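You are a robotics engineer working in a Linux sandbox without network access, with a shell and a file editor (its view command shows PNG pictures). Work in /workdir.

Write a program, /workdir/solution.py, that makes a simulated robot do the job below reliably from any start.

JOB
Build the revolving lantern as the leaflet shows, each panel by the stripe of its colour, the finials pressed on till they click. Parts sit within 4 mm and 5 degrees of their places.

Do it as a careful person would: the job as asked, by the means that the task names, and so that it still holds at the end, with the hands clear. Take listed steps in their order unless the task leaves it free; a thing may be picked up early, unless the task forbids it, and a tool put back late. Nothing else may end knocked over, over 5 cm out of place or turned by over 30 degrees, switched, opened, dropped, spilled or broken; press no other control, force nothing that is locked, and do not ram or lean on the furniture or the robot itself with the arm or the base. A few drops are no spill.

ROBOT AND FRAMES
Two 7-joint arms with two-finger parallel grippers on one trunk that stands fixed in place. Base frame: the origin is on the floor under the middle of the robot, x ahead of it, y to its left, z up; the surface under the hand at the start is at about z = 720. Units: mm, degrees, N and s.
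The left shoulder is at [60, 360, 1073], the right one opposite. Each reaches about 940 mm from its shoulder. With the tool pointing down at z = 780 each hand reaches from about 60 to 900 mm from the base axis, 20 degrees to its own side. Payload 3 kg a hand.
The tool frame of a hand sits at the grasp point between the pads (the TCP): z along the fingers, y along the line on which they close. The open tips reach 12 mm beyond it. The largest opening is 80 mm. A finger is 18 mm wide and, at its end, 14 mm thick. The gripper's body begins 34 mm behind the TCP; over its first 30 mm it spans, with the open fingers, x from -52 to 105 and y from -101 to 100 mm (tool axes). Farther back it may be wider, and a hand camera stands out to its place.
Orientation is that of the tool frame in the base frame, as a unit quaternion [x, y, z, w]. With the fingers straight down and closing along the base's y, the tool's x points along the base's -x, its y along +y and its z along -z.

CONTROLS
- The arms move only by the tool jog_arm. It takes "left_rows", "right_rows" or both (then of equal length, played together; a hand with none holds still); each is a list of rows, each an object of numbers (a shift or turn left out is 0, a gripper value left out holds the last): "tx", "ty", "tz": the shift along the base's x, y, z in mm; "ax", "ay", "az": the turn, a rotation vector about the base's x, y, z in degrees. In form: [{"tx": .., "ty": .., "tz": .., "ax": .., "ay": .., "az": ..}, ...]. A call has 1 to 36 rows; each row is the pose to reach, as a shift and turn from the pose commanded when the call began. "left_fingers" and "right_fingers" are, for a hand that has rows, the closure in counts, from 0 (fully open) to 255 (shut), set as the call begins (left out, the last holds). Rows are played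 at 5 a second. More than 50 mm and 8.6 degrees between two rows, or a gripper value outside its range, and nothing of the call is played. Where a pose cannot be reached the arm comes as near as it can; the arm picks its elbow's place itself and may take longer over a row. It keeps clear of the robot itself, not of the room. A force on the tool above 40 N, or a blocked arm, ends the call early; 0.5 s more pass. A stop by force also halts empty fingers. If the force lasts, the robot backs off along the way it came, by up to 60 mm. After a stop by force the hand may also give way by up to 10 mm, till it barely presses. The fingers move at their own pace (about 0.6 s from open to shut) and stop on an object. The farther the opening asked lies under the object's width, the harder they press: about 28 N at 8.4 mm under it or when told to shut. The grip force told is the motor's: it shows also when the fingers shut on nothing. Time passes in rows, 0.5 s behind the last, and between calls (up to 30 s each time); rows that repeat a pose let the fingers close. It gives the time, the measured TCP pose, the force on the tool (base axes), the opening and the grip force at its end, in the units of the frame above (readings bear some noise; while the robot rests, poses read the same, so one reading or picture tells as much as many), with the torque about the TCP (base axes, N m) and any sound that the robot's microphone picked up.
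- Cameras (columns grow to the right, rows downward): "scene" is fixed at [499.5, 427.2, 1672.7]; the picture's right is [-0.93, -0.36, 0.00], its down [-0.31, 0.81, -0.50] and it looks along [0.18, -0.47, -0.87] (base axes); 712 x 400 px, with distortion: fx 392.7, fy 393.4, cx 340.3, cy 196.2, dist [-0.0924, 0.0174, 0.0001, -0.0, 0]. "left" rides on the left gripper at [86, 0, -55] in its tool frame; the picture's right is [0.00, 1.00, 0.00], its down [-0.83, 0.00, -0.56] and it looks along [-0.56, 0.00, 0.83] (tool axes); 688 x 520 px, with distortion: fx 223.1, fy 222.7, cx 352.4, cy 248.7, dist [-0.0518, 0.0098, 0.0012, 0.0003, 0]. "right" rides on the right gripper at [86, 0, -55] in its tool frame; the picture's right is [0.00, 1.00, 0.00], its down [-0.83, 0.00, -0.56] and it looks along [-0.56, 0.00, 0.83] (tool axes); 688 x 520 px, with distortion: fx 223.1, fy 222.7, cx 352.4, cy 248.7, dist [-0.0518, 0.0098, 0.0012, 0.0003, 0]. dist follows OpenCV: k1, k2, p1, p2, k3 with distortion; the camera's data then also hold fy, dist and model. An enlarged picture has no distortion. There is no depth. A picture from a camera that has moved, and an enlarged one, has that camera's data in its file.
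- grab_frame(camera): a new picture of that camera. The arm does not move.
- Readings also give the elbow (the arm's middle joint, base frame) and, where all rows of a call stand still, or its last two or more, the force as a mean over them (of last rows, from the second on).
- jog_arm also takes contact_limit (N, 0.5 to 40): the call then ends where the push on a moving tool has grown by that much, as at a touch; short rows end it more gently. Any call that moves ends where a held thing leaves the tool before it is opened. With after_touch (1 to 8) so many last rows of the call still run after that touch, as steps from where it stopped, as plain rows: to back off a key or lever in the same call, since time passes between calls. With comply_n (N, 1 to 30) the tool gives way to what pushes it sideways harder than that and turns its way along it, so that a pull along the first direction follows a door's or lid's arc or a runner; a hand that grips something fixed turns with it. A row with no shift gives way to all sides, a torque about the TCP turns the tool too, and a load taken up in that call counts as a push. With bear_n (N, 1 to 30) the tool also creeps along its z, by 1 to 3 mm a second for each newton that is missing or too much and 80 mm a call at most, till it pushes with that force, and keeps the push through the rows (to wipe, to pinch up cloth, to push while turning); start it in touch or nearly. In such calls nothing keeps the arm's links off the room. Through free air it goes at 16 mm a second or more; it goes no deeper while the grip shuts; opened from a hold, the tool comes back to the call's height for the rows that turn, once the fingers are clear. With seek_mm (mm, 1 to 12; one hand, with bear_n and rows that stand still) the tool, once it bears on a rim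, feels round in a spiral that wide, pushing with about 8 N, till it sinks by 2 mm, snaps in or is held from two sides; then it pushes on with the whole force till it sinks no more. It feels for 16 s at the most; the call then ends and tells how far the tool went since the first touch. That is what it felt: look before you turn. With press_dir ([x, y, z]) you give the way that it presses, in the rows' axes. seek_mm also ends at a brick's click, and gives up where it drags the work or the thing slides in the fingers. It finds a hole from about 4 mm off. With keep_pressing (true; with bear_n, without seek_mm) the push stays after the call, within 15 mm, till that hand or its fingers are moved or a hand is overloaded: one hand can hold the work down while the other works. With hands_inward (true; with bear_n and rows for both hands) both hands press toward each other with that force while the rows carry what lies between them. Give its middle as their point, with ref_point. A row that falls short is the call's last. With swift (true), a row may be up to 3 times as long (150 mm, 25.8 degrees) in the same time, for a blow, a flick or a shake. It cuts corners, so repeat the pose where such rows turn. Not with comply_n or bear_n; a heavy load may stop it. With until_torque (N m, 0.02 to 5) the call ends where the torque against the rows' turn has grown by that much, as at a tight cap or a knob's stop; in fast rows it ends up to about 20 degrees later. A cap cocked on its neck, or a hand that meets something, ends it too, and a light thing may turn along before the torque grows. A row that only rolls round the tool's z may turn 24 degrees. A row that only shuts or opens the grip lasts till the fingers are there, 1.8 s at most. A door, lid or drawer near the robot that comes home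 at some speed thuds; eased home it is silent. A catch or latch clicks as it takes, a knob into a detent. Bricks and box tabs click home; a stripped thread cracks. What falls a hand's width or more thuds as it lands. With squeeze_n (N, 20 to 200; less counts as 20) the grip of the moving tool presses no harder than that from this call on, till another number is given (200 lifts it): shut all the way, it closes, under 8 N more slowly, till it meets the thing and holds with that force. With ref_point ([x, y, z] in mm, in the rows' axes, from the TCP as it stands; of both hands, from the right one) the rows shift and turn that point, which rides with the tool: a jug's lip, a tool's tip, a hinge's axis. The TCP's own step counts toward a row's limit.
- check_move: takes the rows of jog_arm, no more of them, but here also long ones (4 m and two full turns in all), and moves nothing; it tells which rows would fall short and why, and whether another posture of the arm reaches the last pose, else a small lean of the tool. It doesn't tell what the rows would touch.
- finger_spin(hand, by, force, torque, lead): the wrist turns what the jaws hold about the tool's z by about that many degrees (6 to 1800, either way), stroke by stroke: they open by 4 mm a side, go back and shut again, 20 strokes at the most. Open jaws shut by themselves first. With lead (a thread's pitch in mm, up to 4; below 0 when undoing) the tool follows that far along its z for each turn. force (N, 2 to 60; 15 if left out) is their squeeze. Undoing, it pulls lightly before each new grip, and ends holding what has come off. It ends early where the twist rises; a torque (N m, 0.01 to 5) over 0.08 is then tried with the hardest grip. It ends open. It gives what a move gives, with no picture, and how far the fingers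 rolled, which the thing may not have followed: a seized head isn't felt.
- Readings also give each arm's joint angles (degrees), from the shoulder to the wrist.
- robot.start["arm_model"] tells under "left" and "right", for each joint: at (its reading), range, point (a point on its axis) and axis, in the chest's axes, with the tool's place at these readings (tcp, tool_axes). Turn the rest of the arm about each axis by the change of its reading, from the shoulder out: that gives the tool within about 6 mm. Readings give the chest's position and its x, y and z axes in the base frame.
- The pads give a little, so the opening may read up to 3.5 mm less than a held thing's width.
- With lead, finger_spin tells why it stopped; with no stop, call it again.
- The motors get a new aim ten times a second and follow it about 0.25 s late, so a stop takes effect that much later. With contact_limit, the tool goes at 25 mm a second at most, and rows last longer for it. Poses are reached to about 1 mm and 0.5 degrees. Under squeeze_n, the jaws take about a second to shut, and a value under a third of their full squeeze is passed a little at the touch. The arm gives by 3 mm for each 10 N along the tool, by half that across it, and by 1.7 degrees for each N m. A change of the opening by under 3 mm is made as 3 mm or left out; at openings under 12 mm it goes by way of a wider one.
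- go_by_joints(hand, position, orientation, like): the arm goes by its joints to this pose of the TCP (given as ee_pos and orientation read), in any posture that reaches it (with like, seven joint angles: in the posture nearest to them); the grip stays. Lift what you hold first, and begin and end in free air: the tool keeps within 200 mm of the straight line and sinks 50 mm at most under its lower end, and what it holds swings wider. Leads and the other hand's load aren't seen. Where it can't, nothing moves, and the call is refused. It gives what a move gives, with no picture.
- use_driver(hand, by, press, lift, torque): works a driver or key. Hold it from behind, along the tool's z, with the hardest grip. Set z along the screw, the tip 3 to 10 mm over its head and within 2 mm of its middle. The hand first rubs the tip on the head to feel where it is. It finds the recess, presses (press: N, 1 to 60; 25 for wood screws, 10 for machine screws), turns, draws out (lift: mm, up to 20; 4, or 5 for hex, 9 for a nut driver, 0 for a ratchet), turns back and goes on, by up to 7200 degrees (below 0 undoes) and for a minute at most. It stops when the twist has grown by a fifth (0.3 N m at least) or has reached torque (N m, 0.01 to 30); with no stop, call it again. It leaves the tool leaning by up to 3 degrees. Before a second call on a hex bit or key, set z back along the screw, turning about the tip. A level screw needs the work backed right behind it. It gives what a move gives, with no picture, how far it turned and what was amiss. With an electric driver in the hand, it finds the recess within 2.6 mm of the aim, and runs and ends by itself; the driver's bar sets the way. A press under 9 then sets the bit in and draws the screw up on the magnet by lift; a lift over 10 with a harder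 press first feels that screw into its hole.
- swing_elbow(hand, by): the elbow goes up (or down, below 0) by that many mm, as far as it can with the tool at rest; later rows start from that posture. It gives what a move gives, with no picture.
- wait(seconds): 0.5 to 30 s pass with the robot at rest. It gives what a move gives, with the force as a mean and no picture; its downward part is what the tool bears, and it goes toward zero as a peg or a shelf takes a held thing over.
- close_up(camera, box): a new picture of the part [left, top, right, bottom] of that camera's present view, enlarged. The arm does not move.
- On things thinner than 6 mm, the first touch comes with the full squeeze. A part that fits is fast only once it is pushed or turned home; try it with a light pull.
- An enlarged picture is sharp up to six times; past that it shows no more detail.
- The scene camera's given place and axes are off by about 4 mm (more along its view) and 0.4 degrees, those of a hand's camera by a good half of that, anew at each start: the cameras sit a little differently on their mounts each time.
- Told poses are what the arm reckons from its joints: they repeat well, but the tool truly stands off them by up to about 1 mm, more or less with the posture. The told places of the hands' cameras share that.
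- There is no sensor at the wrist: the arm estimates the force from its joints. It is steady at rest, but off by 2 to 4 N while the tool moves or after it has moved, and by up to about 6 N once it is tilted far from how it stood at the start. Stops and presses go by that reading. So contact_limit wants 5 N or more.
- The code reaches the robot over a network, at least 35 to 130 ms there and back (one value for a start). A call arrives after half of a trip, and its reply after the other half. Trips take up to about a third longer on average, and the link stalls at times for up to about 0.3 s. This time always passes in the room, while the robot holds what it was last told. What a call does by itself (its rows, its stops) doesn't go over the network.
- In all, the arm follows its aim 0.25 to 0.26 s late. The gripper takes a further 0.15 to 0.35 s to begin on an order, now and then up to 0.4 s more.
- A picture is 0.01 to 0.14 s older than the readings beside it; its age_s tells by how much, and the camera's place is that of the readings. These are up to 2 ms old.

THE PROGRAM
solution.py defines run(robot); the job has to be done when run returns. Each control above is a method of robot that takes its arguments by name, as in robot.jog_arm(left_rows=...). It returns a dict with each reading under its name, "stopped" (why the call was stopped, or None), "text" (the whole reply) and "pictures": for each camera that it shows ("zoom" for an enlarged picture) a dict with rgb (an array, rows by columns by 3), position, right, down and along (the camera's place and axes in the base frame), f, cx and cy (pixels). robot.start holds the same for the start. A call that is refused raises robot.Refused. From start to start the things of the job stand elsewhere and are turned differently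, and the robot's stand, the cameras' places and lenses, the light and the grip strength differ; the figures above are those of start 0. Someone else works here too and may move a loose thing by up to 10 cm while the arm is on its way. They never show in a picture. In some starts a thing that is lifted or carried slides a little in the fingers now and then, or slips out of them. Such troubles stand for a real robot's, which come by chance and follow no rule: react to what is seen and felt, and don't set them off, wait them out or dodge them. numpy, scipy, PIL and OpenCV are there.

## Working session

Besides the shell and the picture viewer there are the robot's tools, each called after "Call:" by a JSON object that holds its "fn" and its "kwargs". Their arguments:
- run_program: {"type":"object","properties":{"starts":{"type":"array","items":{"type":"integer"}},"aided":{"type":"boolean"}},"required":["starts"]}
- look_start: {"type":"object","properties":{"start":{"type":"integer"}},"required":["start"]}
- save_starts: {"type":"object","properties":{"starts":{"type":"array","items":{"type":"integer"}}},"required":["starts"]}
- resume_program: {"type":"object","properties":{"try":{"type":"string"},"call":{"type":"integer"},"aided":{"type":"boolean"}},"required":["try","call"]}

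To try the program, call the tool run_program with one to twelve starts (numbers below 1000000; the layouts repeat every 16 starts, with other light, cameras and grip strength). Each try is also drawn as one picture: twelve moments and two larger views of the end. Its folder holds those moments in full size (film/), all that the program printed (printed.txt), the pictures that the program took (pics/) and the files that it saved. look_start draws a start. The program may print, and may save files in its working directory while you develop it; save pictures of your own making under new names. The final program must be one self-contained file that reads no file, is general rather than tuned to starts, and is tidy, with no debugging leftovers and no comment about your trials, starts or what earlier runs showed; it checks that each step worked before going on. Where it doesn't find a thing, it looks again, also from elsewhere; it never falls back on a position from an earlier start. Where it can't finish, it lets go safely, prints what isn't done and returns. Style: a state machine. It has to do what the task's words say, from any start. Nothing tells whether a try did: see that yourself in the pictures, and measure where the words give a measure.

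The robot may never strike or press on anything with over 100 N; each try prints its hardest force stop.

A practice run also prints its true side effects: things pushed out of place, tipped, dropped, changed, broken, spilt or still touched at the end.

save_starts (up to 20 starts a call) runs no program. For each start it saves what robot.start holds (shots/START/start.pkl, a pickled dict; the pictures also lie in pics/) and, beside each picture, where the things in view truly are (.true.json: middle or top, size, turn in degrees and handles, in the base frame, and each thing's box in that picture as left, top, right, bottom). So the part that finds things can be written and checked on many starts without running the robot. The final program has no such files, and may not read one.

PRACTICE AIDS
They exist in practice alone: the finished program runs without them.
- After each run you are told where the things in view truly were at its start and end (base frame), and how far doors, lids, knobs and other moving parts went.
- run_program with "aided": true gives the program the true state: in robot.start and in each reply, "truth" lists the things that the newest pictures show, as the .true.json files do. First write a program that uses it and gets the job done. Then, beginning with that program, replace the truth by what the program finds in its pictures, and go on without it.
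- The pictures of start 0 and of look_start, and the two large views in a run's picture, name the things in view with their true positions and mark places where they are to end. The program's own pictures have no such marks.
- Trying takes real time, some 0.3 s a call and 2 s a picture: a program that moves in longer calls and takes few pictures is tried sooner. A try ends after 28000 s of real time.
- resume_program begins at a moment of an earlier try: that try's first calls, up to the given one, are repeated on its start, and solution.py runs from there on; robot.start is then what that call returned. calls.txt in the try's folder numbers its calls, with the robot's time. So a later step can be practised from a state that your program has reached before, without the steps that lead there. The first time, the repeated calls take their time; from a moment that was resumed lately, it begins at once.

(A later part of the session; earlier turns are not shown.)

```bash
cd /workdir; python dev/calls.py 039_start76 104 110 330 2>&1 | cut -c1-600; cat src/i_job.py | sed -n 1,330p
```

```text
104 jog right 12 [-52.5 -76.3 -95.7  37.7   3.6 -63.9] {'fingers': 25} [ 818.2 -459.3  806.1] F [0.2 1.6 0.6] w 72.0  
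      time_s: 726.6 | left_ee_pos: [420.3, 469.9, 1120.4] | left_orientation: [-0.002, 1.0, 0.001, 0.001] | left_ft_force: [0.3, -0.2, 0.5] | left_ft_torque: [-0.01, 0.13, 0.06] | left_gripper_width: 34.3 | left_gripper_force: 0.0 | left_joint angles: [-6.6, -32.9, -8.9, 142.9, -5.2, 69.7, -12.0] | left_elbow: [-44.1, 361.2, 1382.9] | right_ee_pos: [81
106 jog right 7 [ 23.    0.2 -32.3  -0.    0.   -0. ] {'t_limit': 8.0} [ 840.9 -458.7  774.5] F [-0.5  1.1 -0.2] w 72.0  
      time_s: 729.2 | left_ee_pos: [420.3, 470.0, 1120.4] | left_orientation: [-0.002, 1.0, 0.001, 0.001] | left_ft_force: [0.0, -0.5, 0.9] | left_ft_torque: [0.01, 0.04, 0.05] | left_gripper_width: 34.3 | left_gripper_force: 0.1 | left_joint angles: [-6.6, -32.9, -8.9, 142.9, -5.2, 69.7, -12.0] | left_elbow: [-44.1, 361.2, 1382.9] | right_ee_pos: [840
107 jog right 25 [47.6  0.1 54.4  0.   0.   0. ] {'t_limit': 14.0} [ 888.5 -458.3  829.1] F [0.5 0.  1. ] w 72.0  
      time_s: 734.7 | left_ee_pos: [420.3, 470.0, 1120.4] | left_orientation: [-0.002, 1.0, 0.001, 0.001] | left_ft_force: [-0.1, -0.3, 0.5] | left_ft_torque: [-0.02, 0.03, 0.02] | left_gripper_width: 34.3 | left_gripper_force: 0.0 | left_joint angles: [-6.6, -32.9, -8.9, 142.9, -5.2, 69.7, -12.0] | left_elbow: [-44.1, 361.2, 1382.9] | right_ee_pos: [8
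108 jog right 1 [0. 0. 0. 0. 0. 0.] {'fingers': 255} [ 888.6 -458.3  828.9] F [1.4 1.8 0.7] w 0.0  
      time_s: 736.3 | left_ee_pos: [420.3, 470.0, 1120.4] | left_orientation: [-0.002, 1.0, 0.001, 0.001] | left_ft_force: [0.0, -0.3, 0.5] | left_mean force: [-0.03, -0.28, 0.53] | left_ft_torque: [-0.03, 0.04, 0.02] | left_gripper_width: 34.3 | left_gripper_force: 0.0 | left_joint angles: [-6.6, -32.9, -8.9, 142.9, -5.2, 69.7, -12.0] | left_elbow: [-
109 jog right 1 [0. 0. 0. 0. 0. 0.] {'fingers': 25} [ 888.6 -458.3  828.9] F [1.4 1.8 0.7] w 72.0  
      time_s: 737.7 | left_ee_pos: [420.3, 470.0, 1120.4] | left_orientation: [-0.002, 1.0, 0.001, 0.001] | left_ft_force: [-0.1, -0.3, 0.6] | left_mean force: [-0.01, -0.27, 0.52] | left_ft_torque: [-0.02, 0.02, 0.03] | left_gripper_width: 34.3 | left_gripper_force: 0.1 | left_joint angles: [-6.6, -32.9, -8.9, 142.9, -5.2, 69.7, -12.0] | left_elbow: [
110 jog right 2 [ 0.  0. 10.  0.  0.  0.] {'t_limit': 14.0} [ 888.1 -458.6  839. ] F [-0.3  0.4 -2.1] w 72.0  
      time_s: 738.6 | left_ee_pos: [420.2, 470.1, 1120.4] | left_orientation: [-0.002, 1.0, 0.001, 0.001] | left_ft_force: [0.0, -0.2, 0.5] | left_ft_torque: [-0.03, 0.05, 0.03] | left_gripper_width: 34.3 | left_gripper_force: 0.0 | left_joint angles: [-6.6, -32.9, -8.9, 142.9, -5.2, 69.8, -12.0] | left_elbow: [-44.1, 361.2, 1382.9] | right_ee_pos: [88
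# ----------------------------------------------------------------------------------------------
# The job as a state machine. Each state is a method that gives the next state.
# ----------------------------------------------------------------------------------------------
MOST_TROUBLES = 12         # in a row, with nothing achieved between them
MOST_FETCHES = 90
ENTRY_TRIES = 5
WELL_PLAY = 15.0           # from a finger in the middle of a well to its wall
PUSHER = pose((-91.8, 0, 25), tool_rotation(0, 30))     # the tool with its tips at the base's side


class Job(Builder):
    def __init__(self, robot):
        super().__init__(robot)
        self.task = None               # the plan that is being carried out
        self.seat = None               # where it leads; None if the thing is only put aside
        self.lookers = []
        self.origin = None             # where the base stood at first
        self.site = None               # where the lantern is built
        self.left_alone = set()        # things that were to be put aside, but can't be
        self.trouble = None
        self.mishap = None             # where something has gone wrong, till that has been looked over
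        self.troubles = self.tries = self.fetches = 0

    def run(self):
        state = self.survey
        state = getattr(self, 'first', state)  #dev
        while state:
            self.note("state", name=state.__name__)  #dev
            try:
                state = state()
            except Trouble as trouble:
                print(f"Trouble: {trouble}.")
                self.trouble, self.troubles = trouble, self.troubles + trouble.weight
                state = self.recover if self.troubles <= MOST_TROUBLES else self.finish

    def survey(self):
        self.take_stock()
        self.origin = self.base.pose
        self.site = self.best_site()
        return self.choose

    def best_site(self):
        """Where the base has to stand for the panels to be in reach: as near its place as may be."""
        sites = []
        for drag in DRAGS:
            site = shifted(self.origin, (-drag, 0, 0))
            frame = [Thing(seat.kind, site @ seat.local) for seat in self.seats if seat.step in (4, 5)]
            self.things += frame
            plans = [self.cheapest([(panel, seat) for panel in self.every(seat.kind)], site)[0]
                     for seat in self.seats if seat.kind in PANELS]
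            del self.things[-len(frame):]
            worst = max(plan.cost if plan else np.inf for plan in plans)
            self.note("site", drag=drag, worst=worst)  #dev
            sites.append((worst + 0.05 * drag + 2.0 * (drag > 0) + 3.0 * (drag > 45), -drag, site))
            if worst < 7:
                break
        return min(sites, key=lambda entry: entry[:2])[2]

    def cheapest(self, pairs, base):
        """The cheapest plan for any pair of a thing and a seat, and that seat."""
        best, chosen = None, None
        for thing, seat in pairs:
            plan = self.plan(thing, self.seat_places(seat, base), best.cost - 0.5 if best else np.inf)
            if plan:
                best, chosen = plan, seat
        return best, chosen

    def footprint(self):
        """The room that the lantern takes, from where the base stands to where it is to stand."""
        block = box((-80, 80), (-80, 80), (0, 185))
        return [block.moved(frame) for frame in (self.base.pose, self.site, self.origin)]

    def plan_aside(self, thing, upright):
        """Plans to put a thing where there is room around it, and tells whether that can be done."""
        spots = self.free_spots(thing, self.footprint(), upright)
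        self.task = spots and self.plan(thing, spots)
        return bool(self.task)

    def asides(self, thing, keep_off=()):
        """The places with room for a thing, standing if it can stand by itself, or else lying."""
        can_lie = thing.kind in (POST, SPINDLE, FINIAL) or (thing.kind not in STANDS and tilt_of(thing.pose) > 10)
        return filter(None, (self.free_spots(thing, self.footprint() + list(keep_off), upright)
                             for upright in [True] * (thing.kind not in STANDS) + [False] * can_lie))

    def plan_shift(self, thing, keep_off=()):
        """Plans to put a thing aside in any way that suits its kind."""
        self.task = next(filter(None, (self.plan(thing, spots) for spots in self.asides(thing, keep_off))), None)
        return bool(self.task)

    def plan_leaning(self, panel, frees):
        """Plans to lean a panel on another, in a place for which frees holds."""
        uprights = [other for kind in PANELS for other in self.loose(kind)
                    if other is not panel and not other.support]
        uprights.sort(key=lambda other: (round(other.pose[0, 3] / 30), distance(other.pose, panel.pose)))
        for support in uprights:
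            for frame in list(self.leaning_places(panel, support)):
                self.task = self.plan(panel, Places(frame @ panel.kind.symmetries))
                before, panel.pose = panel.pose, frame
                freed = self.task and frees(support)
                panel.pose = before
                if freed:
                    self.task.support = support
                    return True
        return False

    def neighbours(self, part, place):
        """The loose things that may bar a hand's way with a part, the nearest first."""
        palms = np.array([part.middle(), apply(place, part.kind.middle)]) + 45 * UP
        supports, rated = [thing.support for thing in self.things], []
        for thing in (thing for kind in KIT for thing in self.loose(kind)):
            gap = min(solid.gap(palms).min() for solid in thing.solids())
            in_reach = least_gap(part.skin(), thing.solids()) < 30 or (thing.kind.top[2] > 30 and gap < 140)
            if in_reach and thing not in supports + [part] and thing.kind is not CROWN:
                rated.append((gap + 60 * is_racked(thing), thing))
        return [thing for _, thing in sorted(rated, key=lambda pair: pair[0])[:4]]

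    def plan_clearing(self, part, places):
        """Plans to take away a neighbour that bars the way by which a part could go to the places."""
        near = self.neighbours(part, places.frames[0])
        around = [cylinder(60, (-40, 150)).moved(pose(part.middle()))]
        if not near or not self.plan(part, places, without=near):
            return False
        for group in (group for count in (1, 2, 3) for group in itertools.combinations(near, count)):
            for thing in group if self.plan(part, places, without=group) else ():
                rest = [other for other in group if other is not thing]
                if self.plan_shift(thing, around) or (thing.kind in PANELS and self.plan_leaning(
                        thing, lambda support: support not in rest and self.plan(part, places, without=rest))):
                    return True
        return False

    def plan_nudge(self, thing):
        """Plans to push a thing to where there is more room."""
        ways = self.nudges(thing, self.footprint())[:16] if thing.kind not in PANELS else []
        self.task = next(filter(None, (self.nudge_plan(thing, way) for way in ways)), None)
        return bool(self.task)

    def plan_panel_nudge(self, panel, places):
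        """Plans to push a fallen panel to where it can be taken, or first a finial out of its way."""
        before, things = panel.pose, self.things
        for ways, end in self.panel_nudges(panel)[:16]:
            starts = np.cumsum([0 * UP] + ways, 0)
            room = [solid.moved(pose(start + share * way)) for solid in panel.solids()
                    for start, way in zip(starts, ways) for share in np.linspace(0, 1, 5)]
            finials = [thing for thing in self.loose(FINIAL) if least_gap(thing.skin(), room) < 12]
            self.things, plans = [thing for thing in things if thing not in finials], []
            for start, way in zip(starts, ways):
                panel.pose = shifted(before, start)
                plans.append(all(plans) and self.nudge_plan(panel, way))
            panel.pose = end
            helps = all(plans) and self.rim_plan(panel, places, good_enough=np.inf)
            self.things, panel.pose, self.task = things, before, plans[0]
            if helps and (not finials or any(self.plan_shift(finial, room) for finial in finials)):
                return True
        return False

    def plan_rescue(self, pairs):
        """Plans to bring a panel that lies or leans to a seat, for any pair of the two."""
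        self.task, self.seat = self.cheapest(pairs, self.base.pose)
        for panel, seat in [] if self.task else pairs:
            places = self.seat_places(seat, self.base.pose, LONGEST_SLIDE)
            if plan := self.rim_plan(panel, places, self.task.cost - 2 if self.task else np.inf):
                self.task, self.seat = plan, seat
        return bool(self.task)

    def intruders(self, seat):
        """The loose things that are in the way of a part into a seat."""
        way = [solid.moved(shifted(self.base.pose @ seat.local, share * seat.depth * UP))
               for solid in seat.kind.solids for share in (0, 0.5, 1)]
        return [thing for kind in KIT for thing in self.loose(kind) if least_gap(thing.skin(), way) < 2]

    def due_seats(self):
        """The empty seats of the first step that isn't done."""
        empty = [seat for seat in self.seats if not seat.thing]
        return [seat for seat in empty if seat.step == empty[0].step]

    def due_pairs(self):
        """The pairs of a part and a seat that is due, where no other thing hinders the two."""
        supports = [thing.support for thing in self.things]
        return [(part, seat) for seat in self.due_seats() for part in self.loose(seat.kind)
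                if part not in supports and set(self.intruders(seat)) <= {part}]

    def plan_tidying(self, to_drag):
        """Plans to stand a finial up, or to take a thing from where it would be hard to get later."""
        finials = sorted(self.loose(FINIAL), key=lambda thing: tilt_of(thing.pose))
        others = self.loose(TEA_LIGHT) + self.loose(CAROUSEL) if to_drag else []
        in_the_way = [thing for thing in finials + others if thing not in self.left_alone
                      and least_gap(thing.skin(), self.footprint()) < (39 if thing in finials else 8)]
        for thing in finials + others:
            lies = thing in finials and tilt_of(thing.pose) > 20 and thing not in self.left_alone
            if (lies or thing in in_the_way) and self.plan_aside(thing, True):
                return True
            if lies and thing not in in_the_way:
                self.left_alone.add(thing)
        if any(thing in finials and self.plan_aside(thing, False) for thing in in_the_way):
            return True
        for thing in in_the_way:
            if self.troubles < MOST_TROUBLES / 2 and (
                    any(self.plan_clearing(thing, spots) for spots in self.asides(thing)) or self.plan_nudge(thing)):
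                self.troubles += 1
                return True
            self.left_alone.add(thing)
        return False

    def choose(self):
        """Decides what is to be moved next, and how."""
        self.task, self.seat, self.tries = None, None, 0
        if any(thing.in_doubt for thing in self.things):
            return self.look_again
        if self.mishap is not None:
            return self.look_around
        for seat in self.seats:
            if not seat.thing and seat.kind is not FINIAL:
                seat.thing = next((part for part in self.loose(seat.kind) if self.misfit(seat, part) < 0.75), None)
        if not self.due_seats() or self.fetches > MOST_FETCHES:
            return self.push_back
        to_drag = len(self.lantern()) == 1 and distance(self.base.pose, self.site) > 8
        if self.plan_tidying(to_drag):
            return self.approach
        if to_drag:
            self.task = self.plan(self.base, Places(self.site @ self.base.kind.symmetries[:1]))
            if self.task:
                return self.approach
        pairs = self.due_pairs()
        if self.plan_rescue([pair for pair in pairs if is_fallen_panel(pair[0])]):
            return self.approach
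        for seat in self.due_seats():
            self.task, self.seat = self.cheapest([pair for pair in pairs if pair[1] is seat], self.base.pose)
            if self.task:
                return self.approach
        return self.unblock

    def unblock(self):
        """Makes room when no hand can bring the next part to its place as things stand."""
        seat = self.due_seats()[0]
        parts, places = self.loose(seat.kind), self.seat_places(seat, self.base.pose)
        strays = [part for part in parts if not part.is_aside and not is_racked(part)]
        strays += [thing for thing in self.intruders(seat) if thing not in strays]
        self.troubles += 1
        if self.troubles <= MOST_TROUBLES and (
                any(self.plan_panel_nudge(part, self.seat_places(own, self.base.pose, LONGEST_SLIDE))
                    for part, own in self.due_pairs() if is_fallen_panel(part))
                or any(self.plan_shift(part) for part in strays)
                or any(self.plan_clearing(part, places) for part in parts)
                or any(self.plan_clearing(part, spots) for part in strays for spots in self.asides(part))
                or any(self.plan_shift(part) for part in parts if part not in strays)
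                or any(self.plan_nudge(part) for part in parts if not is_racked(part))):
            self.failures.append(self.task.place.tool)
            return self.approach
        self.task, parts[-1].in_doubt = None, True
        raise Stuck(f"no {seat.kind.name} can be brought to its place")

    def look_again(self):
        """Finds the things whose places are in doubt."""
        if self.base.in_doubt:
            self.find_lantern()
            if len(self.lantern()) == 1 and distance(self.base.pose, self.site) > DRAGS[-1]:
                self.origin = self.base.pose
                self.site = self.best_site()
        for thing in [thing for thing in self.things if thing.in_doubt]:
            before = thing.middle()
            self.seek(thing)
            if np.linalg.norm(thing.middle() - before) > 8:
                thing.is_aside = False
                self.left_alone.discard(thing)
        return self.choose

    def look_around(self):
        """Looks whether the loose things around a mishap are still where they were."""
        centre, self.mishap = np.r_[self.mishap[:2], BOARD_TOP], None
        hand = min(self.hands, key=lambda hand: np.linalg.norm(hand.arm.shoulder - centre))
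        near = [thing for kind in KIT for thing in self.loose(kind)
                if np.linalg.norm(thing.middle() - centre) < 260]
        middles = np.array([centre] + [thing.middle() for thing in near])
        halves = [middles[(middles[:, 1] - middles[:, 1].mean()) * side >= 0] for side in (1, -1)]
        views = self.tour([(hand, [middles] + halves, azimuth, 65, 340) for azimuth in (170, 10)])
        for thing in near:
            believed, best = thing.pose, self.best_views(thing, views, 2)
            quality = self.measure(thing, best, (2, 2, 0.7, 1, 1, 3), (5.0,)) if best else 1.0
            self.note("around", thing, q=quality, n=len(best))  #dev
            thing.pose, thing.in_doubt = believed, quality < GOOD_FIT
        return self.choose

    def approach(self):
        """Brings the hand over the thing and makes sure that the thing is still there."""
        hand, thing, pick = self.task.hand, self.task.thing, self.task.pick
        self.note("task", thing, plan=self.task)  #dev
        self.fetches += 1
        self.travel(hand, pick.above, pick.posture, pick.opening)
        thing.in_doubt = not self.confirm(thing, hand)
        tool = thing.kind.twin(thing.pose, pick.frame) @ inverse(pick.frame) @ pick.tool
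        if thing.in_doubt or distance(tool, pick.tool) > 3.5 or angle_between(tool, pick.tool) > 4:
            thing.views = []
            return self.choose
        pick.tool = tool
        if thing is self.base or self.task.is_nudge:
            return self.drag if thing is self.base else self.nudge
        self.reach(hand, thing, pick)
        return self.tip_up if self.task.arc else self.grasp

    def tip_up(self):
        """Lifts a panel's edge on a finger till the panel slopes as the pads do."""
        task, hand = self.task, self.task.hand
        way = [shifted(task.pick.tool, shift) for shift in task.arc]
        self.glide(hand, way, step=4.0, contact_limit=2 * TOUCH)
        if distance(hand.pose, way[-1]) > GIVE:
            raise Trouble("the fingers met something while they tipped a panel up")
        task.pick = Stance(Places(way[-1] @ inverse(task.grip.tool)), 0, way[-1], task.pick.opening, 0.0)
        return self.grasp

    def grasp(self):
        task = self.task
        self.grip(task.hand, task.thing, task.grip)
        if not self.rise(task.hand, task.pick.rise, task.pick.way_out):
            self.let_go(task.hand, task.pick.opening)
            raise Trouble(f"a {task.thing.kind.name} doesn't come free")
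        return self.carry

    def nudge(self):
        """Moves a thing out of a narrow place with the fingers shut, just over the ground or bearing on it."""
        hand, thing, tool = self.task.hand, self.task.thing, self.task.pick.tool
        feel, lift, force = (16.0, -1.5, 20.0) if is_lying_panel(thing) else (4.0, 0.7, TOUCH + 2)
        self.glide(hand, [shifted(tool, 10 * UP)], step=8.0, rest=0, opening=0.0, contact_limit=TOUCH)
        self.glide(hand, [shifted(tool, -feel * UP)], step=2.0, contact_limit=TOUCH)
        if hand.pose[2, 3] > tool[2, 3] + GIVE:
            raise Trouble(f"the fingers met something on the way to a {thing.kind.name}")
        level = shifted(tool, (hand.pose[2, 3] - tool[2, 3] + lift) * UP)
        way = (self.task.place.tool - tool)[:3, 3] * (1, 1, 0)
        self.glide(hand, [level])
        reply = self.glide(hand, [shifted(level, way)], step=4.0, contact_limit=force)
        self.note("push", off=hand.pose[:3, 3] - tool[:3, 3], way=way, reply=reply)  #dev
```

```bash
cd /workdir; cat dev/resume.py dev/pd2.py dev/state.py dev/rp.py; sed -n '410,432p' runs/039_start76/calls.txt | cut -c1-150; sed -n 330,581p src/i_job.py
```

```text
def _state(now):
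    import glob
    sts=[_pk.load(open(f,'rb')) for f in glob.glob('/workdir/states/*.pkl')]
    return min(sts,key=lambda st:sum(np.abs(h[2][:3,3]-now[k]).sum() for h,k in zip(st['hands'],('left_ee_pos','right_ee_pos'))))
_Job=Job
def Job(robot):
    st=_state(robot.start);_pk.dump(st,open('state.pkl','wb'));now=robot.start;robot.start=st['start'];robot.n=st['n']
    job=_Job(robot);K={k.name:k for k in list(globals().values()) if isinstance(k,Kind)}
    job.things=T=[Thing(K[n],p) for n,p,_ in st['things']]
    for t,(_,_,s) in zip(T,st['things']):t.support=None if s is None else T[s]
    for seat,i in zip(job.seats,st['seats']):seat.thing=None if i is None else T[i]
    job.base,job.board=job.every(BASE)[0],job.every(BOARD)[0];job.origin,job.site=st['origin'],st['site']
    for h,(m,c,a) in zip(job.hands,st['hands']):h.read(now if h.name+'_ee_pos' in now else st['last']);h.mount_error,h.board_colour,h.aim=m,c,a
    job.first=job.choose
    return job

_Job0=Job
def Job(robot):
    """drops each panel once, 2 to 11 s after its grip"""
    job=_Job0(robot);rng=np.random.default_rng(SEED);job.drop_at=None;job.dropped=[]
    grip,play,loose=job.grip,job.play,job.loose
    def grip2(hand,thing,*a):
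        grip(hand,thing,*a)
        if thing.kind in PANELS and thing not in job.dropped and job.seat and sum(len(job.loose(k)) for k in PANELS)<=LAST and not any(tilt_of(p.pose)>20 and p.middle()[0]<job.origin[0,3]+70 and p is not thing for k in PANELS for p in job.loose(k)):job.drop_at=rng.uniform(*WINDOW)
    def play2(hand,poses,opening=None,**k):
        holder=next((h for h in job.hands if h.load),None)
        if job.drop_at and holder is hand:
            n=next((i for i,p in enumerate(poses) if (apply(p@hand.hold,hand.load.kind.middle)[1:]-job.origin[1:3,3]>(job.drop_at,101)).all()),999)
            if n<len(poses):
                t=job.drop_at;job.drop_at=None;job.dropped.append(holder.load);job.last=holder.load
                if n>0:play(hand,poses[:n],opening,**k)
                at=(holder.load.middle()-job.origin[:3,3]).round()
                play(holder,(poses[max(n,0):][:4] if holder is hand else [])or[holder.aim]*3,holder.opening+6);holder.grip_width=200
                if STATS:
                    print('DROP',holder.load.kind.name,at);job.things.remove(holder.load);job.seats.remove(job.seat);job.rise(holder,40,UP);holder.load=None;job.task=None
                    raise NoWay('dropped')
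                raise Slipped('DROP %d at %s'%(len(job.dropped),at))
        return play(hand,poses,opening,**k)
    carry=job.carry
    def discard():
        if sum(len(job.loose(k)) for k in PANELS)<=LAST or job.dropped:return carry()
        hand=job.task.hand;job.travel(hand,pose((400,-700,950),tool_rotation(-90,0)));job.set_fingers(hand,30)
        job.things.remove(hand.load);job.seats.remove(job.seat);hand.load=None;return job.choose
    job.grip,job.play,job.carry=grip2,play2,discard
    job.seats=[s for s in job.seats if s.step<7];job.push_back=job.finish
    return job
SEED=int(_tm.time())%100000;open('seed','w').write(str(SEED))
WINDOW=-500,-499
LAST=1
STATS=0
# python dev/state.py RUN CALL : saves the job's state after that call to /workdir/state.pkl
exec(open('/workdir/dev/replay.py').read())
run,n=sys.argv[1],int(sys.argv[2])
job,G=replay(run,n)
T=job.things
st=dict(start=job.robot.start,things=[(t.kind.name,t.pose,T.index(t.support) if t.support else None) for t in T],
 seats=[T.index(s.thing) if s.thing else None for s in job.seats],origin=job.origin,site=job.site,
 hands=[(h.mount_error,h.board_colour,h.aim) for h in job.hands],n=n,last=job.robot.rec[job.robot.i-1][2])
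st['last']['pictures']={}
pickle.dump(st,open(f'/workdir/states/{run}_{n}.pkl','wb'));print('saved',run,n,[t.kind.name for t in job.lantern()])
# offline test of the choices on recorded poses of fallen panels
exec(open('/workdir/dev/off.py').read())
def job_from(state):
    st=pickle.load(open(state,'rb'));job=Job(Fake(st['start']));K={k.name:k for k in list(globals().values()) if isinstance(k,Kind)}
    job.things=T=[Thing(K[n],p) for n,p,_ in st['things']]
    for seat,i in zip(job.seats,st['seats']):seat.thing=None if i is None else T[i]
    job.base,job.board=job.every(BASE)[0],job.every(BOARD)[0];job.origin,job.site=st['origin'],st['site']
    return job
def last_panel(job,kind,frame):
    """all panels seated but one"""
    job.things=[t for t in job.things if t.kind not in PANELS]
    free=[s for s in job.seats if s.kind is kind][-1]
    for s in job.seats:
        if s.step==6:
            s.thing=None if s is free else Thing(s.kind,job.base.pose@s.local)
            if s.thing:job.things.append(s.thing)
    job.things.append(Thing(kind,frame));return job.things[-1]
def show(job,label):
    t=time.time();B=job.origin[:3,3];job.troubles=0
    try:
        st=job.choose()
        if st==job.unblock:st=st()
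    except Trouble as e:print(label,'NONE',e,'%.0fs'%(time.time()-t));return
    p=job.task;print(label,p.thing.kind.name,p.hand.name,'c%.1f'%p.cost,'nudge' if p.is_nudge else 'arc' if p.arc else 'direct','open',p.pick.opening,'tcp',p.pick.tool[:3,3]-B,'z',p.pick.tool[:3,2]*10,'by',(p.place.frame-p.pick.frame)[:3,3],'%.0fs'%(time.time()-t),flush=True)
    return p
def mk(kind,mid,rot):return pose(np.array(mid)-rot@kind.middle,rot)
410 708.4 s jog_arm
411 708.5 s close_up
412 708.5 s close_up
413 713.6 s jog_arm
414 713.6 s close_up
415 713.7 s close_up
416 713.8 s close_up
417 715.9 s jog_arm
418 715.9 s close_up
419 716.0 s close_up
420 716.1 s close_up
421 723.6 s jog_arm
422 726.6 s jog_arm
423 726.7 s close_up
424 729.2 s jog_arm
425 734.7 s jog_arm
426 736.3 s jog_arm
427 737.7 s jog_arm
428 738.6 s jog_arm
429 742.6 s jog_arm
430 742.7 s close_up
431 742.8 s close_up
432 745.1 s jog_arm
        self.note("push", off=hand.pose[:3, 3] - tool[:3, 3], way=way, reply=reply)  #dev
        thing.pose = shifted(thing.pose, (hand.pose - tool)[:3, 3] * (0.8, 0.8, 0))
        thing.in_doubt, self.mishap = True, thing.middle()
        self.left_alone.discard(thing)
        self.glide(hand, [shifted(hand.aim, 5 * UP - 4 * unit(way))], rest=0)
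        self.rise(hand, PICK_RISE, UP)
        return self.choose

    def drag(self):
        """Draws the base to the site, with a finger in each of its wells."""
        hand, tool = self.task.hand, self.task.pick.tool
        self.glide(hand, [shifted(tool, 12 * UP)], step=8.0, rest=0, contact_limit=TOUCH)
        self.glide(hand, [shifted(tool, -2 * UP)], step=2.0, contact_limit=TOUCH)
        if hand.pose[2, 3] > tool[2, 3] + GIVE:
            raise Trouble("the fingers don't go into the wells")
        way = (self.site - self.base.pose)[:3, 3] * (1, 1, 0)
        self.base.in_doubt = True
        reply = self.glide(hand, [shifted(hand.pose, way + WELL_PLAY * unit(way) - UP)], step=3.0, contact_limit=25)
        self.note("push", off=hand.pose[:3, 3] - tool[:3, 3], way=way, reply=reply)  #dev
        self.base.pose = shifted(self.base.pose, way)
        for thing in (thing for kind in KIT for thing in self.loose(kind)):
            thing.in_doubt |= least_gap(thing.skin(), self.base.solids()) < 3
        self.glide(hand, [shifted(hand.aim, 1.5 * UP - 4 * unit(way))], rest=0)
        self.rise(hand, PICK_RISE)
        return self.choose

    def carry(self):
        """Brings the part over its place; over a seat so high that it may have slid in the fingers."""
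        hand, place = self.task.hand, self.task.place
        above, posture = place.above, place.posture
        for higher in [shifted(above, by * UP) for by in (6, 12, 18) if self.seat]:
            path = hand.arm.follow(posture, [higher])
            if path is not None and hand.arm.slack(higher) > 0:
                above, posture = higher, path[-1]
        self.travel(hand, above, posture)
        if not self.seat:
            return self.set_down
        entry = self.seat.entry(self.base.pose)
        points = apply(entry, self.seat.kind.skin[::1 + len(self.seat.kind.skin) // 24] * (1, 1, 0.3) + 3 * UP)
        self.lookers = self.post_watcher(hand, points, place.tool)
        return self.line_up

    def set_down(self):
        """Puts a thing aside and sees how it has come to stand."""
        hand, thing, place = self.task.hand, self.task.thing, self.task.place
        self.glide(hand, [shifted(place.tool, 10 * UP)], step=10.0, rest=0, contact_limit=TOUCH)
        self.glide(hand, [place.tool], step=2.5, contact_limit=TOUCH)
        self.let_go(hand, place.opening)
        thing.support, thing.is_aside = self.task.support, True
        self.left_alone.discard(thing)
        if thing.support:
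            thing.pose, thing.in_doubt, thing.support.in_doubt = place.frame, True, True
            return self.choose
        if tilt_of(thing.pose) < 30 and thing.kind not in STANDS:
            thing.pose = flat_pose(*thing.pose[:2, 3], BOARD_TOP, yaw_of(thing.pose))
        view = self.picture(hand, thing.skin(), 30)
        quality = self.measure(thing, [view], (4, 4, 0.3, 0.3, 0.3, 15), (8.0, 4.0))
        self.note("aside", thing, views=[view], q=quality, off=thing.pose[:3, 3] - place.frame[:3, 3])  #dev
        thing.views, thing.in_doubt = [view], quality < GOOD_FIT
        return self.choose

    def sight(self):
        """Measures the held part; if it has slid far, the way to its seat has to be planned anew."""
        hand, before = self.task.hand, self.task.hand.hold
        if self.gauge(hand.load, self.seat, self.lookers, hand) < GOOD_FIT - 0.15:
            hand.hold = before
            raise Trouble(f"the {self.seat.kind.name} isn't in the hand as it should be")
        if angle_between(self.seat.kind.twin(before, hand.hold), hand.hold) > 7:
            raise Trouble(f"the {self.seat.kind.name} has turned in the fingers")

    def line_up(self):
        """Steers the part, by what the cameras see, to just over its seat."""
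        hand, thing = self.task.hand, self.task.thing
        for height in (6.5, 3.5):
            self.sight()
            entry = self.seat.entry(self.base.pose)
            over = thing.pose[2, 3] - entry[2, 3]
            if over > height + 8 or angle_between(thing.kind.twin(entry, thing.pose), thing.pose) > 2:
                self.steer(hand, shifted(entry, max(over - 1.5, height + 4) * UP), step=5.0)
            self.steer(hand, shifted(entry, height * UP), step=5.0, contact_limit=TOUCH)
        for height in (2.3, 1.1):
            self.slide(hand, entry[:3, 3] + height * UP)
        self.note("lined", off=thing.pose[:3, 3] - entry[:3, 3], turn=turn_vector(thing.kind.twin(entry, thing.pose)[:3, :3] @ thing.pose[:3, :3].T))  #dev
        return self.enter

    def enter(self):
        """Lowers the part a little way into its seat, and backs out if it doesn't go in."""
        hand, thing = self.task.hand, self.task.thing
        entry, sink = self.seat.entry(self.base.pose), min(5.0, self.seat.depth - 1.5)
        self.heard = ""
        reply = self.slide(hand, entry[:3, 3] - sink * UP, step=1.3, contact_limit=TOUCH)
        self.sight()
        depth = self.depth_in(thing, self.seat)
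        self.note("enter", depth=depth, reply=reply)  #dev
        if depth > sink - 2.6:
            return self.press if thing.kind is FINIAL else self.lower
        self.rise(hand, 11.0, UP)
        self.tries += 1
        if self.tries >= ENTRY_TRIES:
            raise Trouble(f"a {thing.kind.name} doesn't go into its seat")
        return self.line_up

    def lower(self):
        """Lowers the part to the bottom of its seat; where it sticks, it is eased and set right."""
        hand, thing = self.task.hand, self.task.thing
        way_in = self.task.place.rise - self.seat.hover - 0.2
        for force in (TOUCH, TOUCH + 3, TOUCH + 6):
            bottom = self.seat.entry(self.base.pose)[:3, 3] - way_in * UP
            if thing.pose[2, 3] > bottom[2] + 10:
                self.slide(hand, bottom + 6 * UP, step=4.0, rest=0, contact_limit=force + 2)
            if thing.pose[2, 3] < bottom[2] + 12:
                self.slide(hand, bottom, step=1.5, contact_limit=force)
            self.note("lower", left=thing.pose[:3, 3] - bottom)  #dev
            if thing.pose[2, 3] < bottom[2] + max(GIVE, self.seat.depth / 12):
                return self.release
            self.rise(hand, 2.0, UP)
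            self.sight()
            entry = self.seat.entry(self.base.pose)
            yaw = yaw_of(thing.pose if thing.kind is POST else entry)
            self.steer(hand, flat_pose(*entry[:2, 3], thing.pose[2, 3], yaw), contact_limit=force)
        if self.depth_in(thing, self.seat) > min(15.0, self.seat.depth / 2):
            return self.release
        raise Trouble(f"a {thing.kind.name} sticks in its seat")

    def press(self):
        """Presses a finial home. If it doesn't click, the finger tips bear on it from above."""
        hand, thing = self.task.hand, self.task.thing
        rest = self.seat.depth - self.depth_in(thing, self.seat)
        clicked = self.push_down(hand, rest + PRESS_TRAVEL - 1) or self.push_down(hand, PRESS_TRAVEL + 4)
        self.note("press", clicked=clicked, depth=self.depth_in(thing, self.seat))  #dev
        self.let_go(hand, self.task.place.opening)
        thing.pose = shifted(self.seat.entry(self.base.pose), -self.seat.depth * UP)
        if not clicked:
            tips = pose(apply(thing.pose, FINIAL.top), hand.aim[:3, :3]) @ pose(-FINGER_TIP * UP)
            self.glide(hand, [shifted(tips, 25 * UP), shifted(tips, 8 * UP)], opening=4.0, contact_limit=TOUCH)
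            clicked = self.push_down(hand, 8 + PRESS_TRAVEL + 3)
            self.rise(hand, PICK_RISE, UP)
        if not clicked:
            print("A finial was pressed hard, but no click was heard.")
            return self.inspect
        self.seat.thing, self.troubles = thing, 0
        return self.choose

    def release(self):
        self.let_go(self.task.hand, self.task.place.opening)
        return self.inspect

    def inspect(self):
        """Makes sure that the part sits in its place, by a second look if the first leaves doubt."""
        thing, seat, hand = self.task.thing, self.seat, self.task.hand
        released = thing.pose
        for last_look in (False, True):
            thing.pose = released
            quality = self.gauge(thing, seat, self.lookers)
            self.misfit(seat, thing)  #dev
            self.note("inspect", thing, off=self.off[0], turned=self.off[1], at=(inverse(self.base.pose) @ thing.pose)[:3, 3])  #dev
            if quality > GOOD_FIT - 0.1 and self.misfit(seat, thing) < 1:
                seat.thing, self.troubles = thing, 0
                return self.choose
            if not last_look:
                self.face(hand, thing.skin()[::8], heading(hand.pose[:3, 0]) + 45, 40, 220, period=90,
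                          alone=False, keep_off=self.other(hand).solids(margin=ARM_MARGIN))
        thing.sunk, thing.in_doubt = self.depth_in(thing, seat) + seat.hover, quality < GOOD_FIT - 0.1
        self.task, self.base.in_doubt = None, True
        raise Trouble(f"a {thing.kind.name} doesn't sit in its place")

    def get_clear(self):
        """Lifts the working hand out of where it was working; what is held fast there is let go."""
        hand, task = self.task.hand, self.task
        if hand.load and not hand.holds():
            self.set_fingers(hand, task.place.opening)
            hand.load = None
        near = [stance.above[2, 3] for stance in (task.pick, task.place)
                if np.linalg.norm((stance.above - hand.pose)[:2, 3]) < 25]
        if not self.rise(hand, max([10.0] + [height - hand.pose[2, 3] for height in near]), UP) and hand.load:
            self.let_go(hand, task.place.opening)

    def recover(self):
        """Gets clear after a trouble, and goes on with what is in the hand or looks again."""
        if self.site is None:
            return self.survey
        if not self.task:
            return self.choose
        hand, self.tries = self.task.hand, 0
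        self.failures.append((self.task.place if hand.load else self.task.pick).tool)
        self.get_clear()
        if not isinstance(self.trouble, NoWay):
            self.mishap = hand.pose[:3, 3]
        if isinstance(self.trouble, LanternMoved):
            self.find_lantern()
        if not hand.load:
            self.task.thing.in_doubt = not isinstance(self.trouble, NoWay)
            return self.choose
        places = (self.seat_places(self.seat, self.base.pose, LONGEST_SLIDE) if self.seat
                  else Places(self.task.place.frame @ hand.load.kind.symmetries))
        plan = self.replan(self.task, places)
        if not plan or self.troubles % 3 == 0:
            back = self.replan(self.task, self.way_back())
            plan, self.seat = (back, None) if back else (plan, self.seat)
        if not plan:
            raise Trouble(f"there is no place for the {hand.load.kind.name} in the hand")
        self.task = plan
        return self.carry

    def way_back(self):
        """The place that the thing in the hand was taken from."""
        return Places(self.task.pick.tool @ self.task.hand.hold, rises=self.task.pick.rise)

    def push_back(self):
        """Pushes the lantern, by the near side of its base, to where the base stood at first."""
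        self.task, forward = None, self.origin[:3, 0]
        hand = self.left if self.base.pose[1, 3] > 0 else self.right
        tool = pose(self.base.pose[:3, 3], self.origin[:3, :3]) @ PUSHER
        for short in (4.0, 0.0, 0.0):
            way = (self.origin - self.base.pose)[:3, 3] * (1, 1, 0)
            self.note("push", way=way, yaw=yaw_of(self.base.pose) - yaw_of(self.origin))  #dev
            ahead = way @ forward
            if ahead < 1.5:
                break
            self.travel(hand, shifted(tool, -25 * forward), opening=FULL_OPENING)
            self.glide(hand, [shifted(tool, -2 * forward)], step=6.0, rest=0, contact_limit=25)
            aside = np.clip(way - ahead * forward, -0.4 * ahead, 0.4 * ahead)
            self.glide(hand, [shifted(tool, (ahead - min(short, ahead / 2)) * forward + aside)],
                       step=3.0, contact_limit=25)
            for thing in self.lantern():
                thing.pose = shifted(thing.pose, (hand.aim - tool)[:3, 3] * (1, 1, 0))
            tool = hand.aim
            self.glide(hand, [shifted(tool, -25 * forward)])
            self.find_lantern()
        return self.finish

    def finish(self):
        """Puts back what is still held, takes the hands away and tells what isn't done."""
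        for hand in sorted(self.hands, key=lambda hand: hand.load is None):
            try:
                if hand.load:
                    self.get_clear()
                plan = hand.load and self.replan(self.task, self.way_back())
                if plan:
                    self.travel(hand, plan.place.above, plan.place.posture)
                if hand.load:
                    self.glide(hand, [shifted(hand.aim, -300 * UP)], step=4.0, contact_limit=TOUCH)
                    self.let_go(hand, self.task.place.opening)
                self.withdraw(hand)
            except Trouble as trouble:
                print(f"Trouble: {trouble}.")
        missing = [seat.kind.name for seat in self.seats if not seat.thing]
        print("Not in place: " + ", ".join(missing) + "." if missing else "The lantern is built.")


def run(robot):
    Job(robot).run()
```

```bash
cd /workdir; cat src/h_skills.py; grep -n "PANEL_RIMS" -B22 -A6 src/c_parts.py | sed -n 1,70p; sed -n '396,404p' runs/039_start76/calls.txt | cut -c1-150; sed -n '1,20p' runs/039_start76/log.txt | cut -c1-170
```

```text
# ----------------------------------------------------------------------------------------------
# Skills: gripping, measuring a held part against its seat, steering it, and letting go.
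# ----------------------------------------------------------------------------------------------
TOUCH = 7.0                # N; the push at which a guarded move ends
GIVE = 4.5                 # how far short of its aim a light touch at the end leaves the tool
PRESS = 33.0               # N; the most that a finial is pressed with
PRESS_TRAVEL = 16.0        # beyond the touch; the arm gives by so much under a firm push
MOST_SLIDE = 28.0          # of a part in the fingers, or in its seat once it is let go
PLACE_SHIFT, PLACE_TURN = 4.0, 5.0


class Builder(Planner):
    """The planner, the lantern's seats and the single moves of the work."""

    def __init__(self, robot):
        super().__init__(robot)
        self.seats = lantern_seats()

    def lantern(self):
        return [self.base] + [seat.thing for seat in self.seats if seat.thing]

    def loose(self, kind):
        return [thing for thing in self.every(kind) if thing not in self.lantern()]

    def set_fingers(self, hand, opening):
        self.play(hand, [hand.aim], opening)

    def reach(self, hand, thing, pick):
        """Comes down on a thing with open fingers."""
        self.glide(hand, [shifted(pick.tool, 14 * pick.way_out), pick.tool], step=8.0, contact_limit=TOUCH + 1)
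        if distance(hand.pose, pick.tool) > GIVE:
            raise Trouble(f"the fingers met something on the way to a {thing.kind.name}")

    def grip(self, hand, thing, grip):
        """Closes the fingers on a thing; what has touched it may not stay as it is."""
        opening = hand.opening
        self.set_fingers(hand, 0.0)
        self.note("grip", thing, width=hand.opening)  #dev
        if not max(0.5, grip.width - 6) < hand.opening < grip.width + 2:
            self.set_fingers(hand, opening)
            raise Trouble(f"the fingers didn't close on a {thing.kind.name}")
        for other in (other for kind in PANELS for other in self.loose(kind) if other is not thing):
            other.in_doubt |= is_fallen_panel(other) and least_gap(other.skin(), thing.solids()) < 3
        hand.load, hand.hold, hand.grip_width = thing, inverse(grip.tool), hand.opening
        thing.views, thing.support, thing.sunk, thing.is_aside = [], None, 0.0, False

    def rise(self, hand, by, way=None):
        """Lifts the hand, and tells whether nothing has held it back."""
        target = shifted(hand.aim, by * (rising(hand.aim) if way is None else way))
        return not self.glide(hand, [target], step=8.0, rest=0, contact_limit=2 * TOUCH)["stopped"]

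    def let_go(self, hand, opening):
        self.set_fingers(hand, opening)
        hand.load = hand.hold = None
        self.rise(hand, PICK_RISE)

    def post_watcher(self, hand, points, lowest):
        """Brings the other hand to look at the points along the fingers' closing line.

        It leaves room for the hand to go down to the lowest pose. Gives the hands that see them."""
        watcher, path = self.other(hand), hand.arm.follow(hand.joints, [lowest])
        keep_off = hand.solids(margin=ARM_MARGIN)
        keep_off += hand.solids(lowest, path[-1], ARM_MARGIN) if path is not None else []
        top = shifted(hand.pose, 25 * UP)
        keep_off += hand.gripper(top) + [CAMERA_BODY.moved(top)] + hand.load.solids()
        aslant = 45 if hand.load.kind is FINIAL else 0

        def leaves_room():
            nearer = 8 * unit((watcher.pose - hand.pose)[:3, 3] * (1, 1, 0))
            return self.has_room(hand, shifted(lowest, nearer - PRESS_TRAVEL * UP))

        if self.face(watcher, points, heading(hand.pose[:3, 1]) + aslant, 35, 230, alone=False,
                     suits=leaves_room, period=180 - 2 * aslant, keep_off=keep_off,
                     hidden_by=self.solids(hand.load) + hand.solids()):
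            return [hand, watcher]
        self.travel(watcher, watcher.home, alone=False)
        return [hand]

    def gauge(self, thing, seat, lookers, holder=None):
        """Measures a part and the lantern around its seat in the same pictures.

        The lantern is placed as the first of the lookers reckons it. Gives the part's quality."""
        near = [guide.thing for guide in seat.guides] + self.every(CROWN) * (seat.kind is FINIAL)
        for guide in seat.guides:
            yaw = yaw_of(inverse(self.base.pose) @ guide.thing.pose)
            guide.thing.pose = self.base.pose @ guide.local @ flat_pose(0, 0, 0, np.clip(wrapped(yaw, 90), -4, 4))
        mouth = apply(seat.entry(self.base.pose), seat.kind.skin * (1, 1, 0))
        views = [self.picture(hand, np.vstack([mouth, thing.skin()]), 34) for hand in lookers]
        before, frame = self.base.pose, pose(mouth.mean(0))
        fit = Fit(views, [thing, self.base] + near, self.solids(thing, self.base, *near))
        whole = fit.free([self.base] + near + [thing] * (holder is None), (1.2, 1.2, 0.6, 0.1, 0.1, 0.5), frame)
        plays = [fit.free([other], (0.3, 0.3, 0.3, 0.35, 0.35, 1.0 if other.kind is CROWN else 2.0))
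                 for other in near]
        fit.search(whole, 3.0, [self.base] + near, views[:1])
        for view in views[1:]:
            fit.search(fit.free([view], (1.3, 1.3, 1.3, 0.08, 0.08, 0.08), frame), 4.0, [self.base] + near, [view])
        for other, play in zip(near, plays):
            fit.search(play, 4.0, [other])
        if holder:
            play, pitch = 1.5 if thing.kind.is_round else 0.6, min(2.5, thing.kind.radius / 15)
            own = fit.free([thing], (2.0, 1.0, 2.0, min(play, pitch), pitch, play), holder.pose)
        else:
            own = fit.free([thing], (1.5, 1.5, 1.5, 1.5, 1.5, 2.0), pose(thing.middle()))
        fit.search(own, 5.0, [thing])
        fit.refine()
        z0 = thing.pose[2, 3]  #dev
        place = seat.kind.twin(self.base.pose @ seat.local, thing.pose)
        slides = np.arange(3.0, min(MOST_SLIDE, thing.pose[2, 3] - place[2, 3] + 1.5), 3.0)
        fit.try_from(own, thing, [shifted(thing.pose, -slide * UP) for slide in slides], 0.04)
        g1 = getattr(fit, "tried", 0)  #dev
        fit.try_from(own, thing, [place] * (holder is None), -0.01)
        self.tried = (g1, getattr(fit, "tried", 0), thing.pose[2, 3] - z0)  #dev
        quality = fit.quality(thing)
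        if quality < GOOD_FIT + 0.1:
            quality = fit.start_over(own, thing, (4, 1, 5, 1.5, 10, 1.5) if holder else (5, 5, 5, 4, 4, 4))
        for other in self.lantern():
            if other not in fit.things:
                other.pose = self.base.pose @ inverse(before) @ other.pose
        frame_quality = max(fit.quality(other) for other in [self.base] + near)
        self.note("gauge", thing, views=views, things=fit.things, q=quality, fq=frame_quality, own=own.value, whole=whole.value[[0, 1, 2, 5]], slid=float(self.tried[2]))  #dev
        if frame_quality < (SURE_FIT + 0.04 if np.linalg.norm(whole.value) > 3 else GOOD_FIT):
            raise LanternMoved("the lantern isn't where it was")
        if holder:
            holder.hold = inverse(holder.pose) @ thing.pose
        return quality

    def find_lantern(self):
        """Finds the base anew, and takes it that the parts on it have moved along."""
        before, parts = self.base.pose, self.lantern()[1:]
        hand = min(self.hands, key=lambda hand: (hand.load is not None, abs(hand.arm.shoulder[1] - before[1, 3])))
        top = self.region((-80, 80), (-80, 80), BASE_HEIGHT)
        views = self.tour([(hand, [top], azimuth, 45, 300) for azimuth in (180, 180 - 55 * hand.arm.side)])
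        if not views or self.measure(self.base, views, (4, 4, 0.3, 0.05, 0.05, 2), (14.0, 5.0)) < GOOD_FIT:
            self.base.pose = before
            self.seek(self.base)
        self.base.pose, self.base.in_doubt = BASE.twin(self.base.pose, before), False
        for part in parts:
            part.pose = self.base.pose @ inverse(before) @ part.pose

    def steer(self, hand, goal, **options):
        """Brings the held part to a pose, turning it only if its tilt or yaw is truly off."""
        thing = hand.load
        goal = thing.kind.twin(goal, thing.pose)
        if angle_between(goal, thing.pose) > 0.55:
            target = goal @ inverse(thing.pose) @ hand.aim
        else:
            target = shifted(hand.aim, goal[:3, 3] - thing.pose[:3, 3])
        return self.glide(hand, [target], **options)

    def slide(self, hand, position, **options):
        """Shifts the held part's origin to a position without turning it."""
        return self.glide(hand, [shifted(hand.aim, position - hand.load.pose[:3, 3])], **options)

    def push_down(self, hand, by):
        """Presses down by so much at most, and tells whether a click has been heard."""
        self.glide(hand, [shifted(hand.aim, -by * UP)], step=1.5, rest=2, contact_limit=PRESS)
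        return "snap" in self.heard or "click" in self.heard

    def depth_in(self, thing, seat):
        """How far the highest point of a part's underside is past its seat's entry."""
        underside = apply(thing.pose, thing.kind.skin * (1, 1, 0))
        return seat.entry(self.base.pose)[2, 3] - underside[:, 2].max()

    def misfit(self, seat, thing):
        """How far a part is from its place, as a share of the shift or the turn that is allowed."""
        place = seat.kind.twin(self.base.pose @ seat.local, thing.pose)
        self.off = (float(np.linalg.norm(apply(place, seat.kind.middle) - thing.middle())), angle_between(place, thing.pose))  #dev
        return max(np.linalg.norm(apply(place, seat.kind.middle) - thing.middle()) / PLACE_SHIFT,
                   angle_between(place, thing.pose) / PLACE_TURN)


286-    return Kind("crown", beams, edges, 4, inner, outer, tilts(8, 18, 32, 50),
287-                grips(26, holds, range(0, 41, 10)))
288-
289-
290-def make_finial():
291-    profile = [(0, 0), (7.5, 0), (8.1, 0.6), (8.3, 11.3), (8.7, 14.5), (8, 17), (7.1, 19), (5.8, 21),
292-               (3.5, 23), (1.2, 24.5), (0, 24.7)]
293-    holds = [((x, 0, h), abs(x) / 4 + (h - 15) / 2) for x in (0, -4.5, 4.5) for h in (15, 18)]
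294-    ways = grips(18, holds, range(0, 91, 5))
295-    for skew, width in ((0, 18), (-25, 21), (25, 21), (90, 25)):
296-        across = pose((0, 0, 13), turn((0, -90, 0)) @ turn((0, 0, skew)))
297-        ways += [Grip(across @ grip.tool, width, grip.penalty)
298-                 for grip in grips(width, [(4 * UP, 4 + min(abs(skew), 2))], (-25, -12, 0, 12, 25))]
299-    return Kind("finial", [cylinder(8.1, (0, 17)), cylinder(5, (17, 22)), cylinder(1, (22, 25))],
300-                [lathe_edges(profile, 1.5, GOLD)], 36, [spots(YELLOW, (-3, 3), (-3, 3), (6, 14))],
301-                [ring_spots(YELLOW, 19, 10)], tilts(87), ways)
302-
303-
304-BOARD, LEAFLET, BASE = make_board(), make_leaflet(), make_base()
305-TEA_LIGHT, SPINDLE, CAROUSEL = make_tea_light(), make_spindle(), make_carousel()
306-POST, CROWN, FINIAL = make_post(), make_crown(), make_finial()
307-RED_PANEL, YELLOW_PANEL = make_panel("red panel", RED), make_panel("yellow panel", YELLOW)
308:PANEL_RIMS = [panel_rim(pose(RED_PANEL.top), 118, [(x, (x / 27) ** 2) for x in (0, -22, 22, -42, 42, -53, 53)], (0, 15, 30)),
309-              panel_rim(pose((-52, 0, 59), turn((0, -90, 0))), 104, [(x, 2) for x in (5, 20, 35, 48)],
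310-                        (-10, -25, -40, -55))]
311-RAILS = Kind("rails", [box((-40, 40), (2 * side, 11 * side), (0, 19)) for side in (-1, 1)])
312-BATTENS = Kind("battens", [box((-81, 81), (28 * side, 42 * side), (0, 8)) for side in (-1, 1)])
313-RACK = Kind("rack", [box((-15.5, 15.5), (-25, 25), (0, 20))])
314-STRIPES = [box((64, 78), (-42, 42), (26, BASE_HEIGHT)).moved(flat_pose(0, 0, 0, 90 * i)) for i in range(4)]
396 685.0 s close_up
397 686.8 s jog_arm
398 689.5 s jog_arm
399 690.5 s jog_arm
400 692.0 s jog_arm
401 692.8 s jog_arm
402 695.0 s jog_arm
403 697.9 s jog_arm
404 698.0 s close_up
#320 task red panel [ -42.2 -362.8   59. ] tilt 2 right c4.7 to [58.3  0.7 28.6] tilt 0 z [-0.3  3.4 -9.4] [ 0.   3.4 -9.4] t=0 real=0 cpu=1
#323 confirm quality 0.76 moved [ 0.3 -0.   0.2]
#325 grip width 2.40
   #329 jog_arm stopped=None heard=thud
#329 task yellow panel [ -43.2 -225.6   58.3] tilt 2 right c1.6 to [ 0.3 58.6 28.4] tilt 0 z [ -0.3  -0.  -10. ] [  0.  -0. -10.] t=577 real=29 cpu=1
#331 confirm quality 0.47 moved [1.7 0.4 0. ]
#333 grip width 2.40
   #336 jog_arm stopped=None heard=thud
#336 task yellow panel [  22.7 -362.6   58.2] tilt 2 right c1.4 to [  0.4 -57.4  28.4] tilt 0 z [ -0.3  -0.  -10. ] [  0.  -0. -10.] t=590 real=52 cpu=2
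#338 confirm quality 0.47 moved [0.7 1.1 0.1]
#340 grip width 2.40
   #343 jog_arm stopped=None heard=thud
#343 task red panel [  22.4 -225.3   59.1] tilt 1 right c2.3 to [-57.7   0.5  28.3] tilt 0 z [ -0.2  -0.  -10. ] [  0.  -0. -10.] t=604 real=70 cpu=2
#345 confirm quality 0.61 moved [ 1.1  1.  -0.1]
#347 grip width 2.40
#349 PRINT Trouble: DROP 1 at [  25. -224.   99.].
#349 recover
#360 find red panel [  24.2 -210.6  194.6] tilt 16 quality 0.08
#360 find red panel [  94.2 -223.4    1.3] tilt 90 score 0.87 quality 0.88
#360 found red panel [  94.2 -223.4    1.3] tilt 90 q 0.88
```

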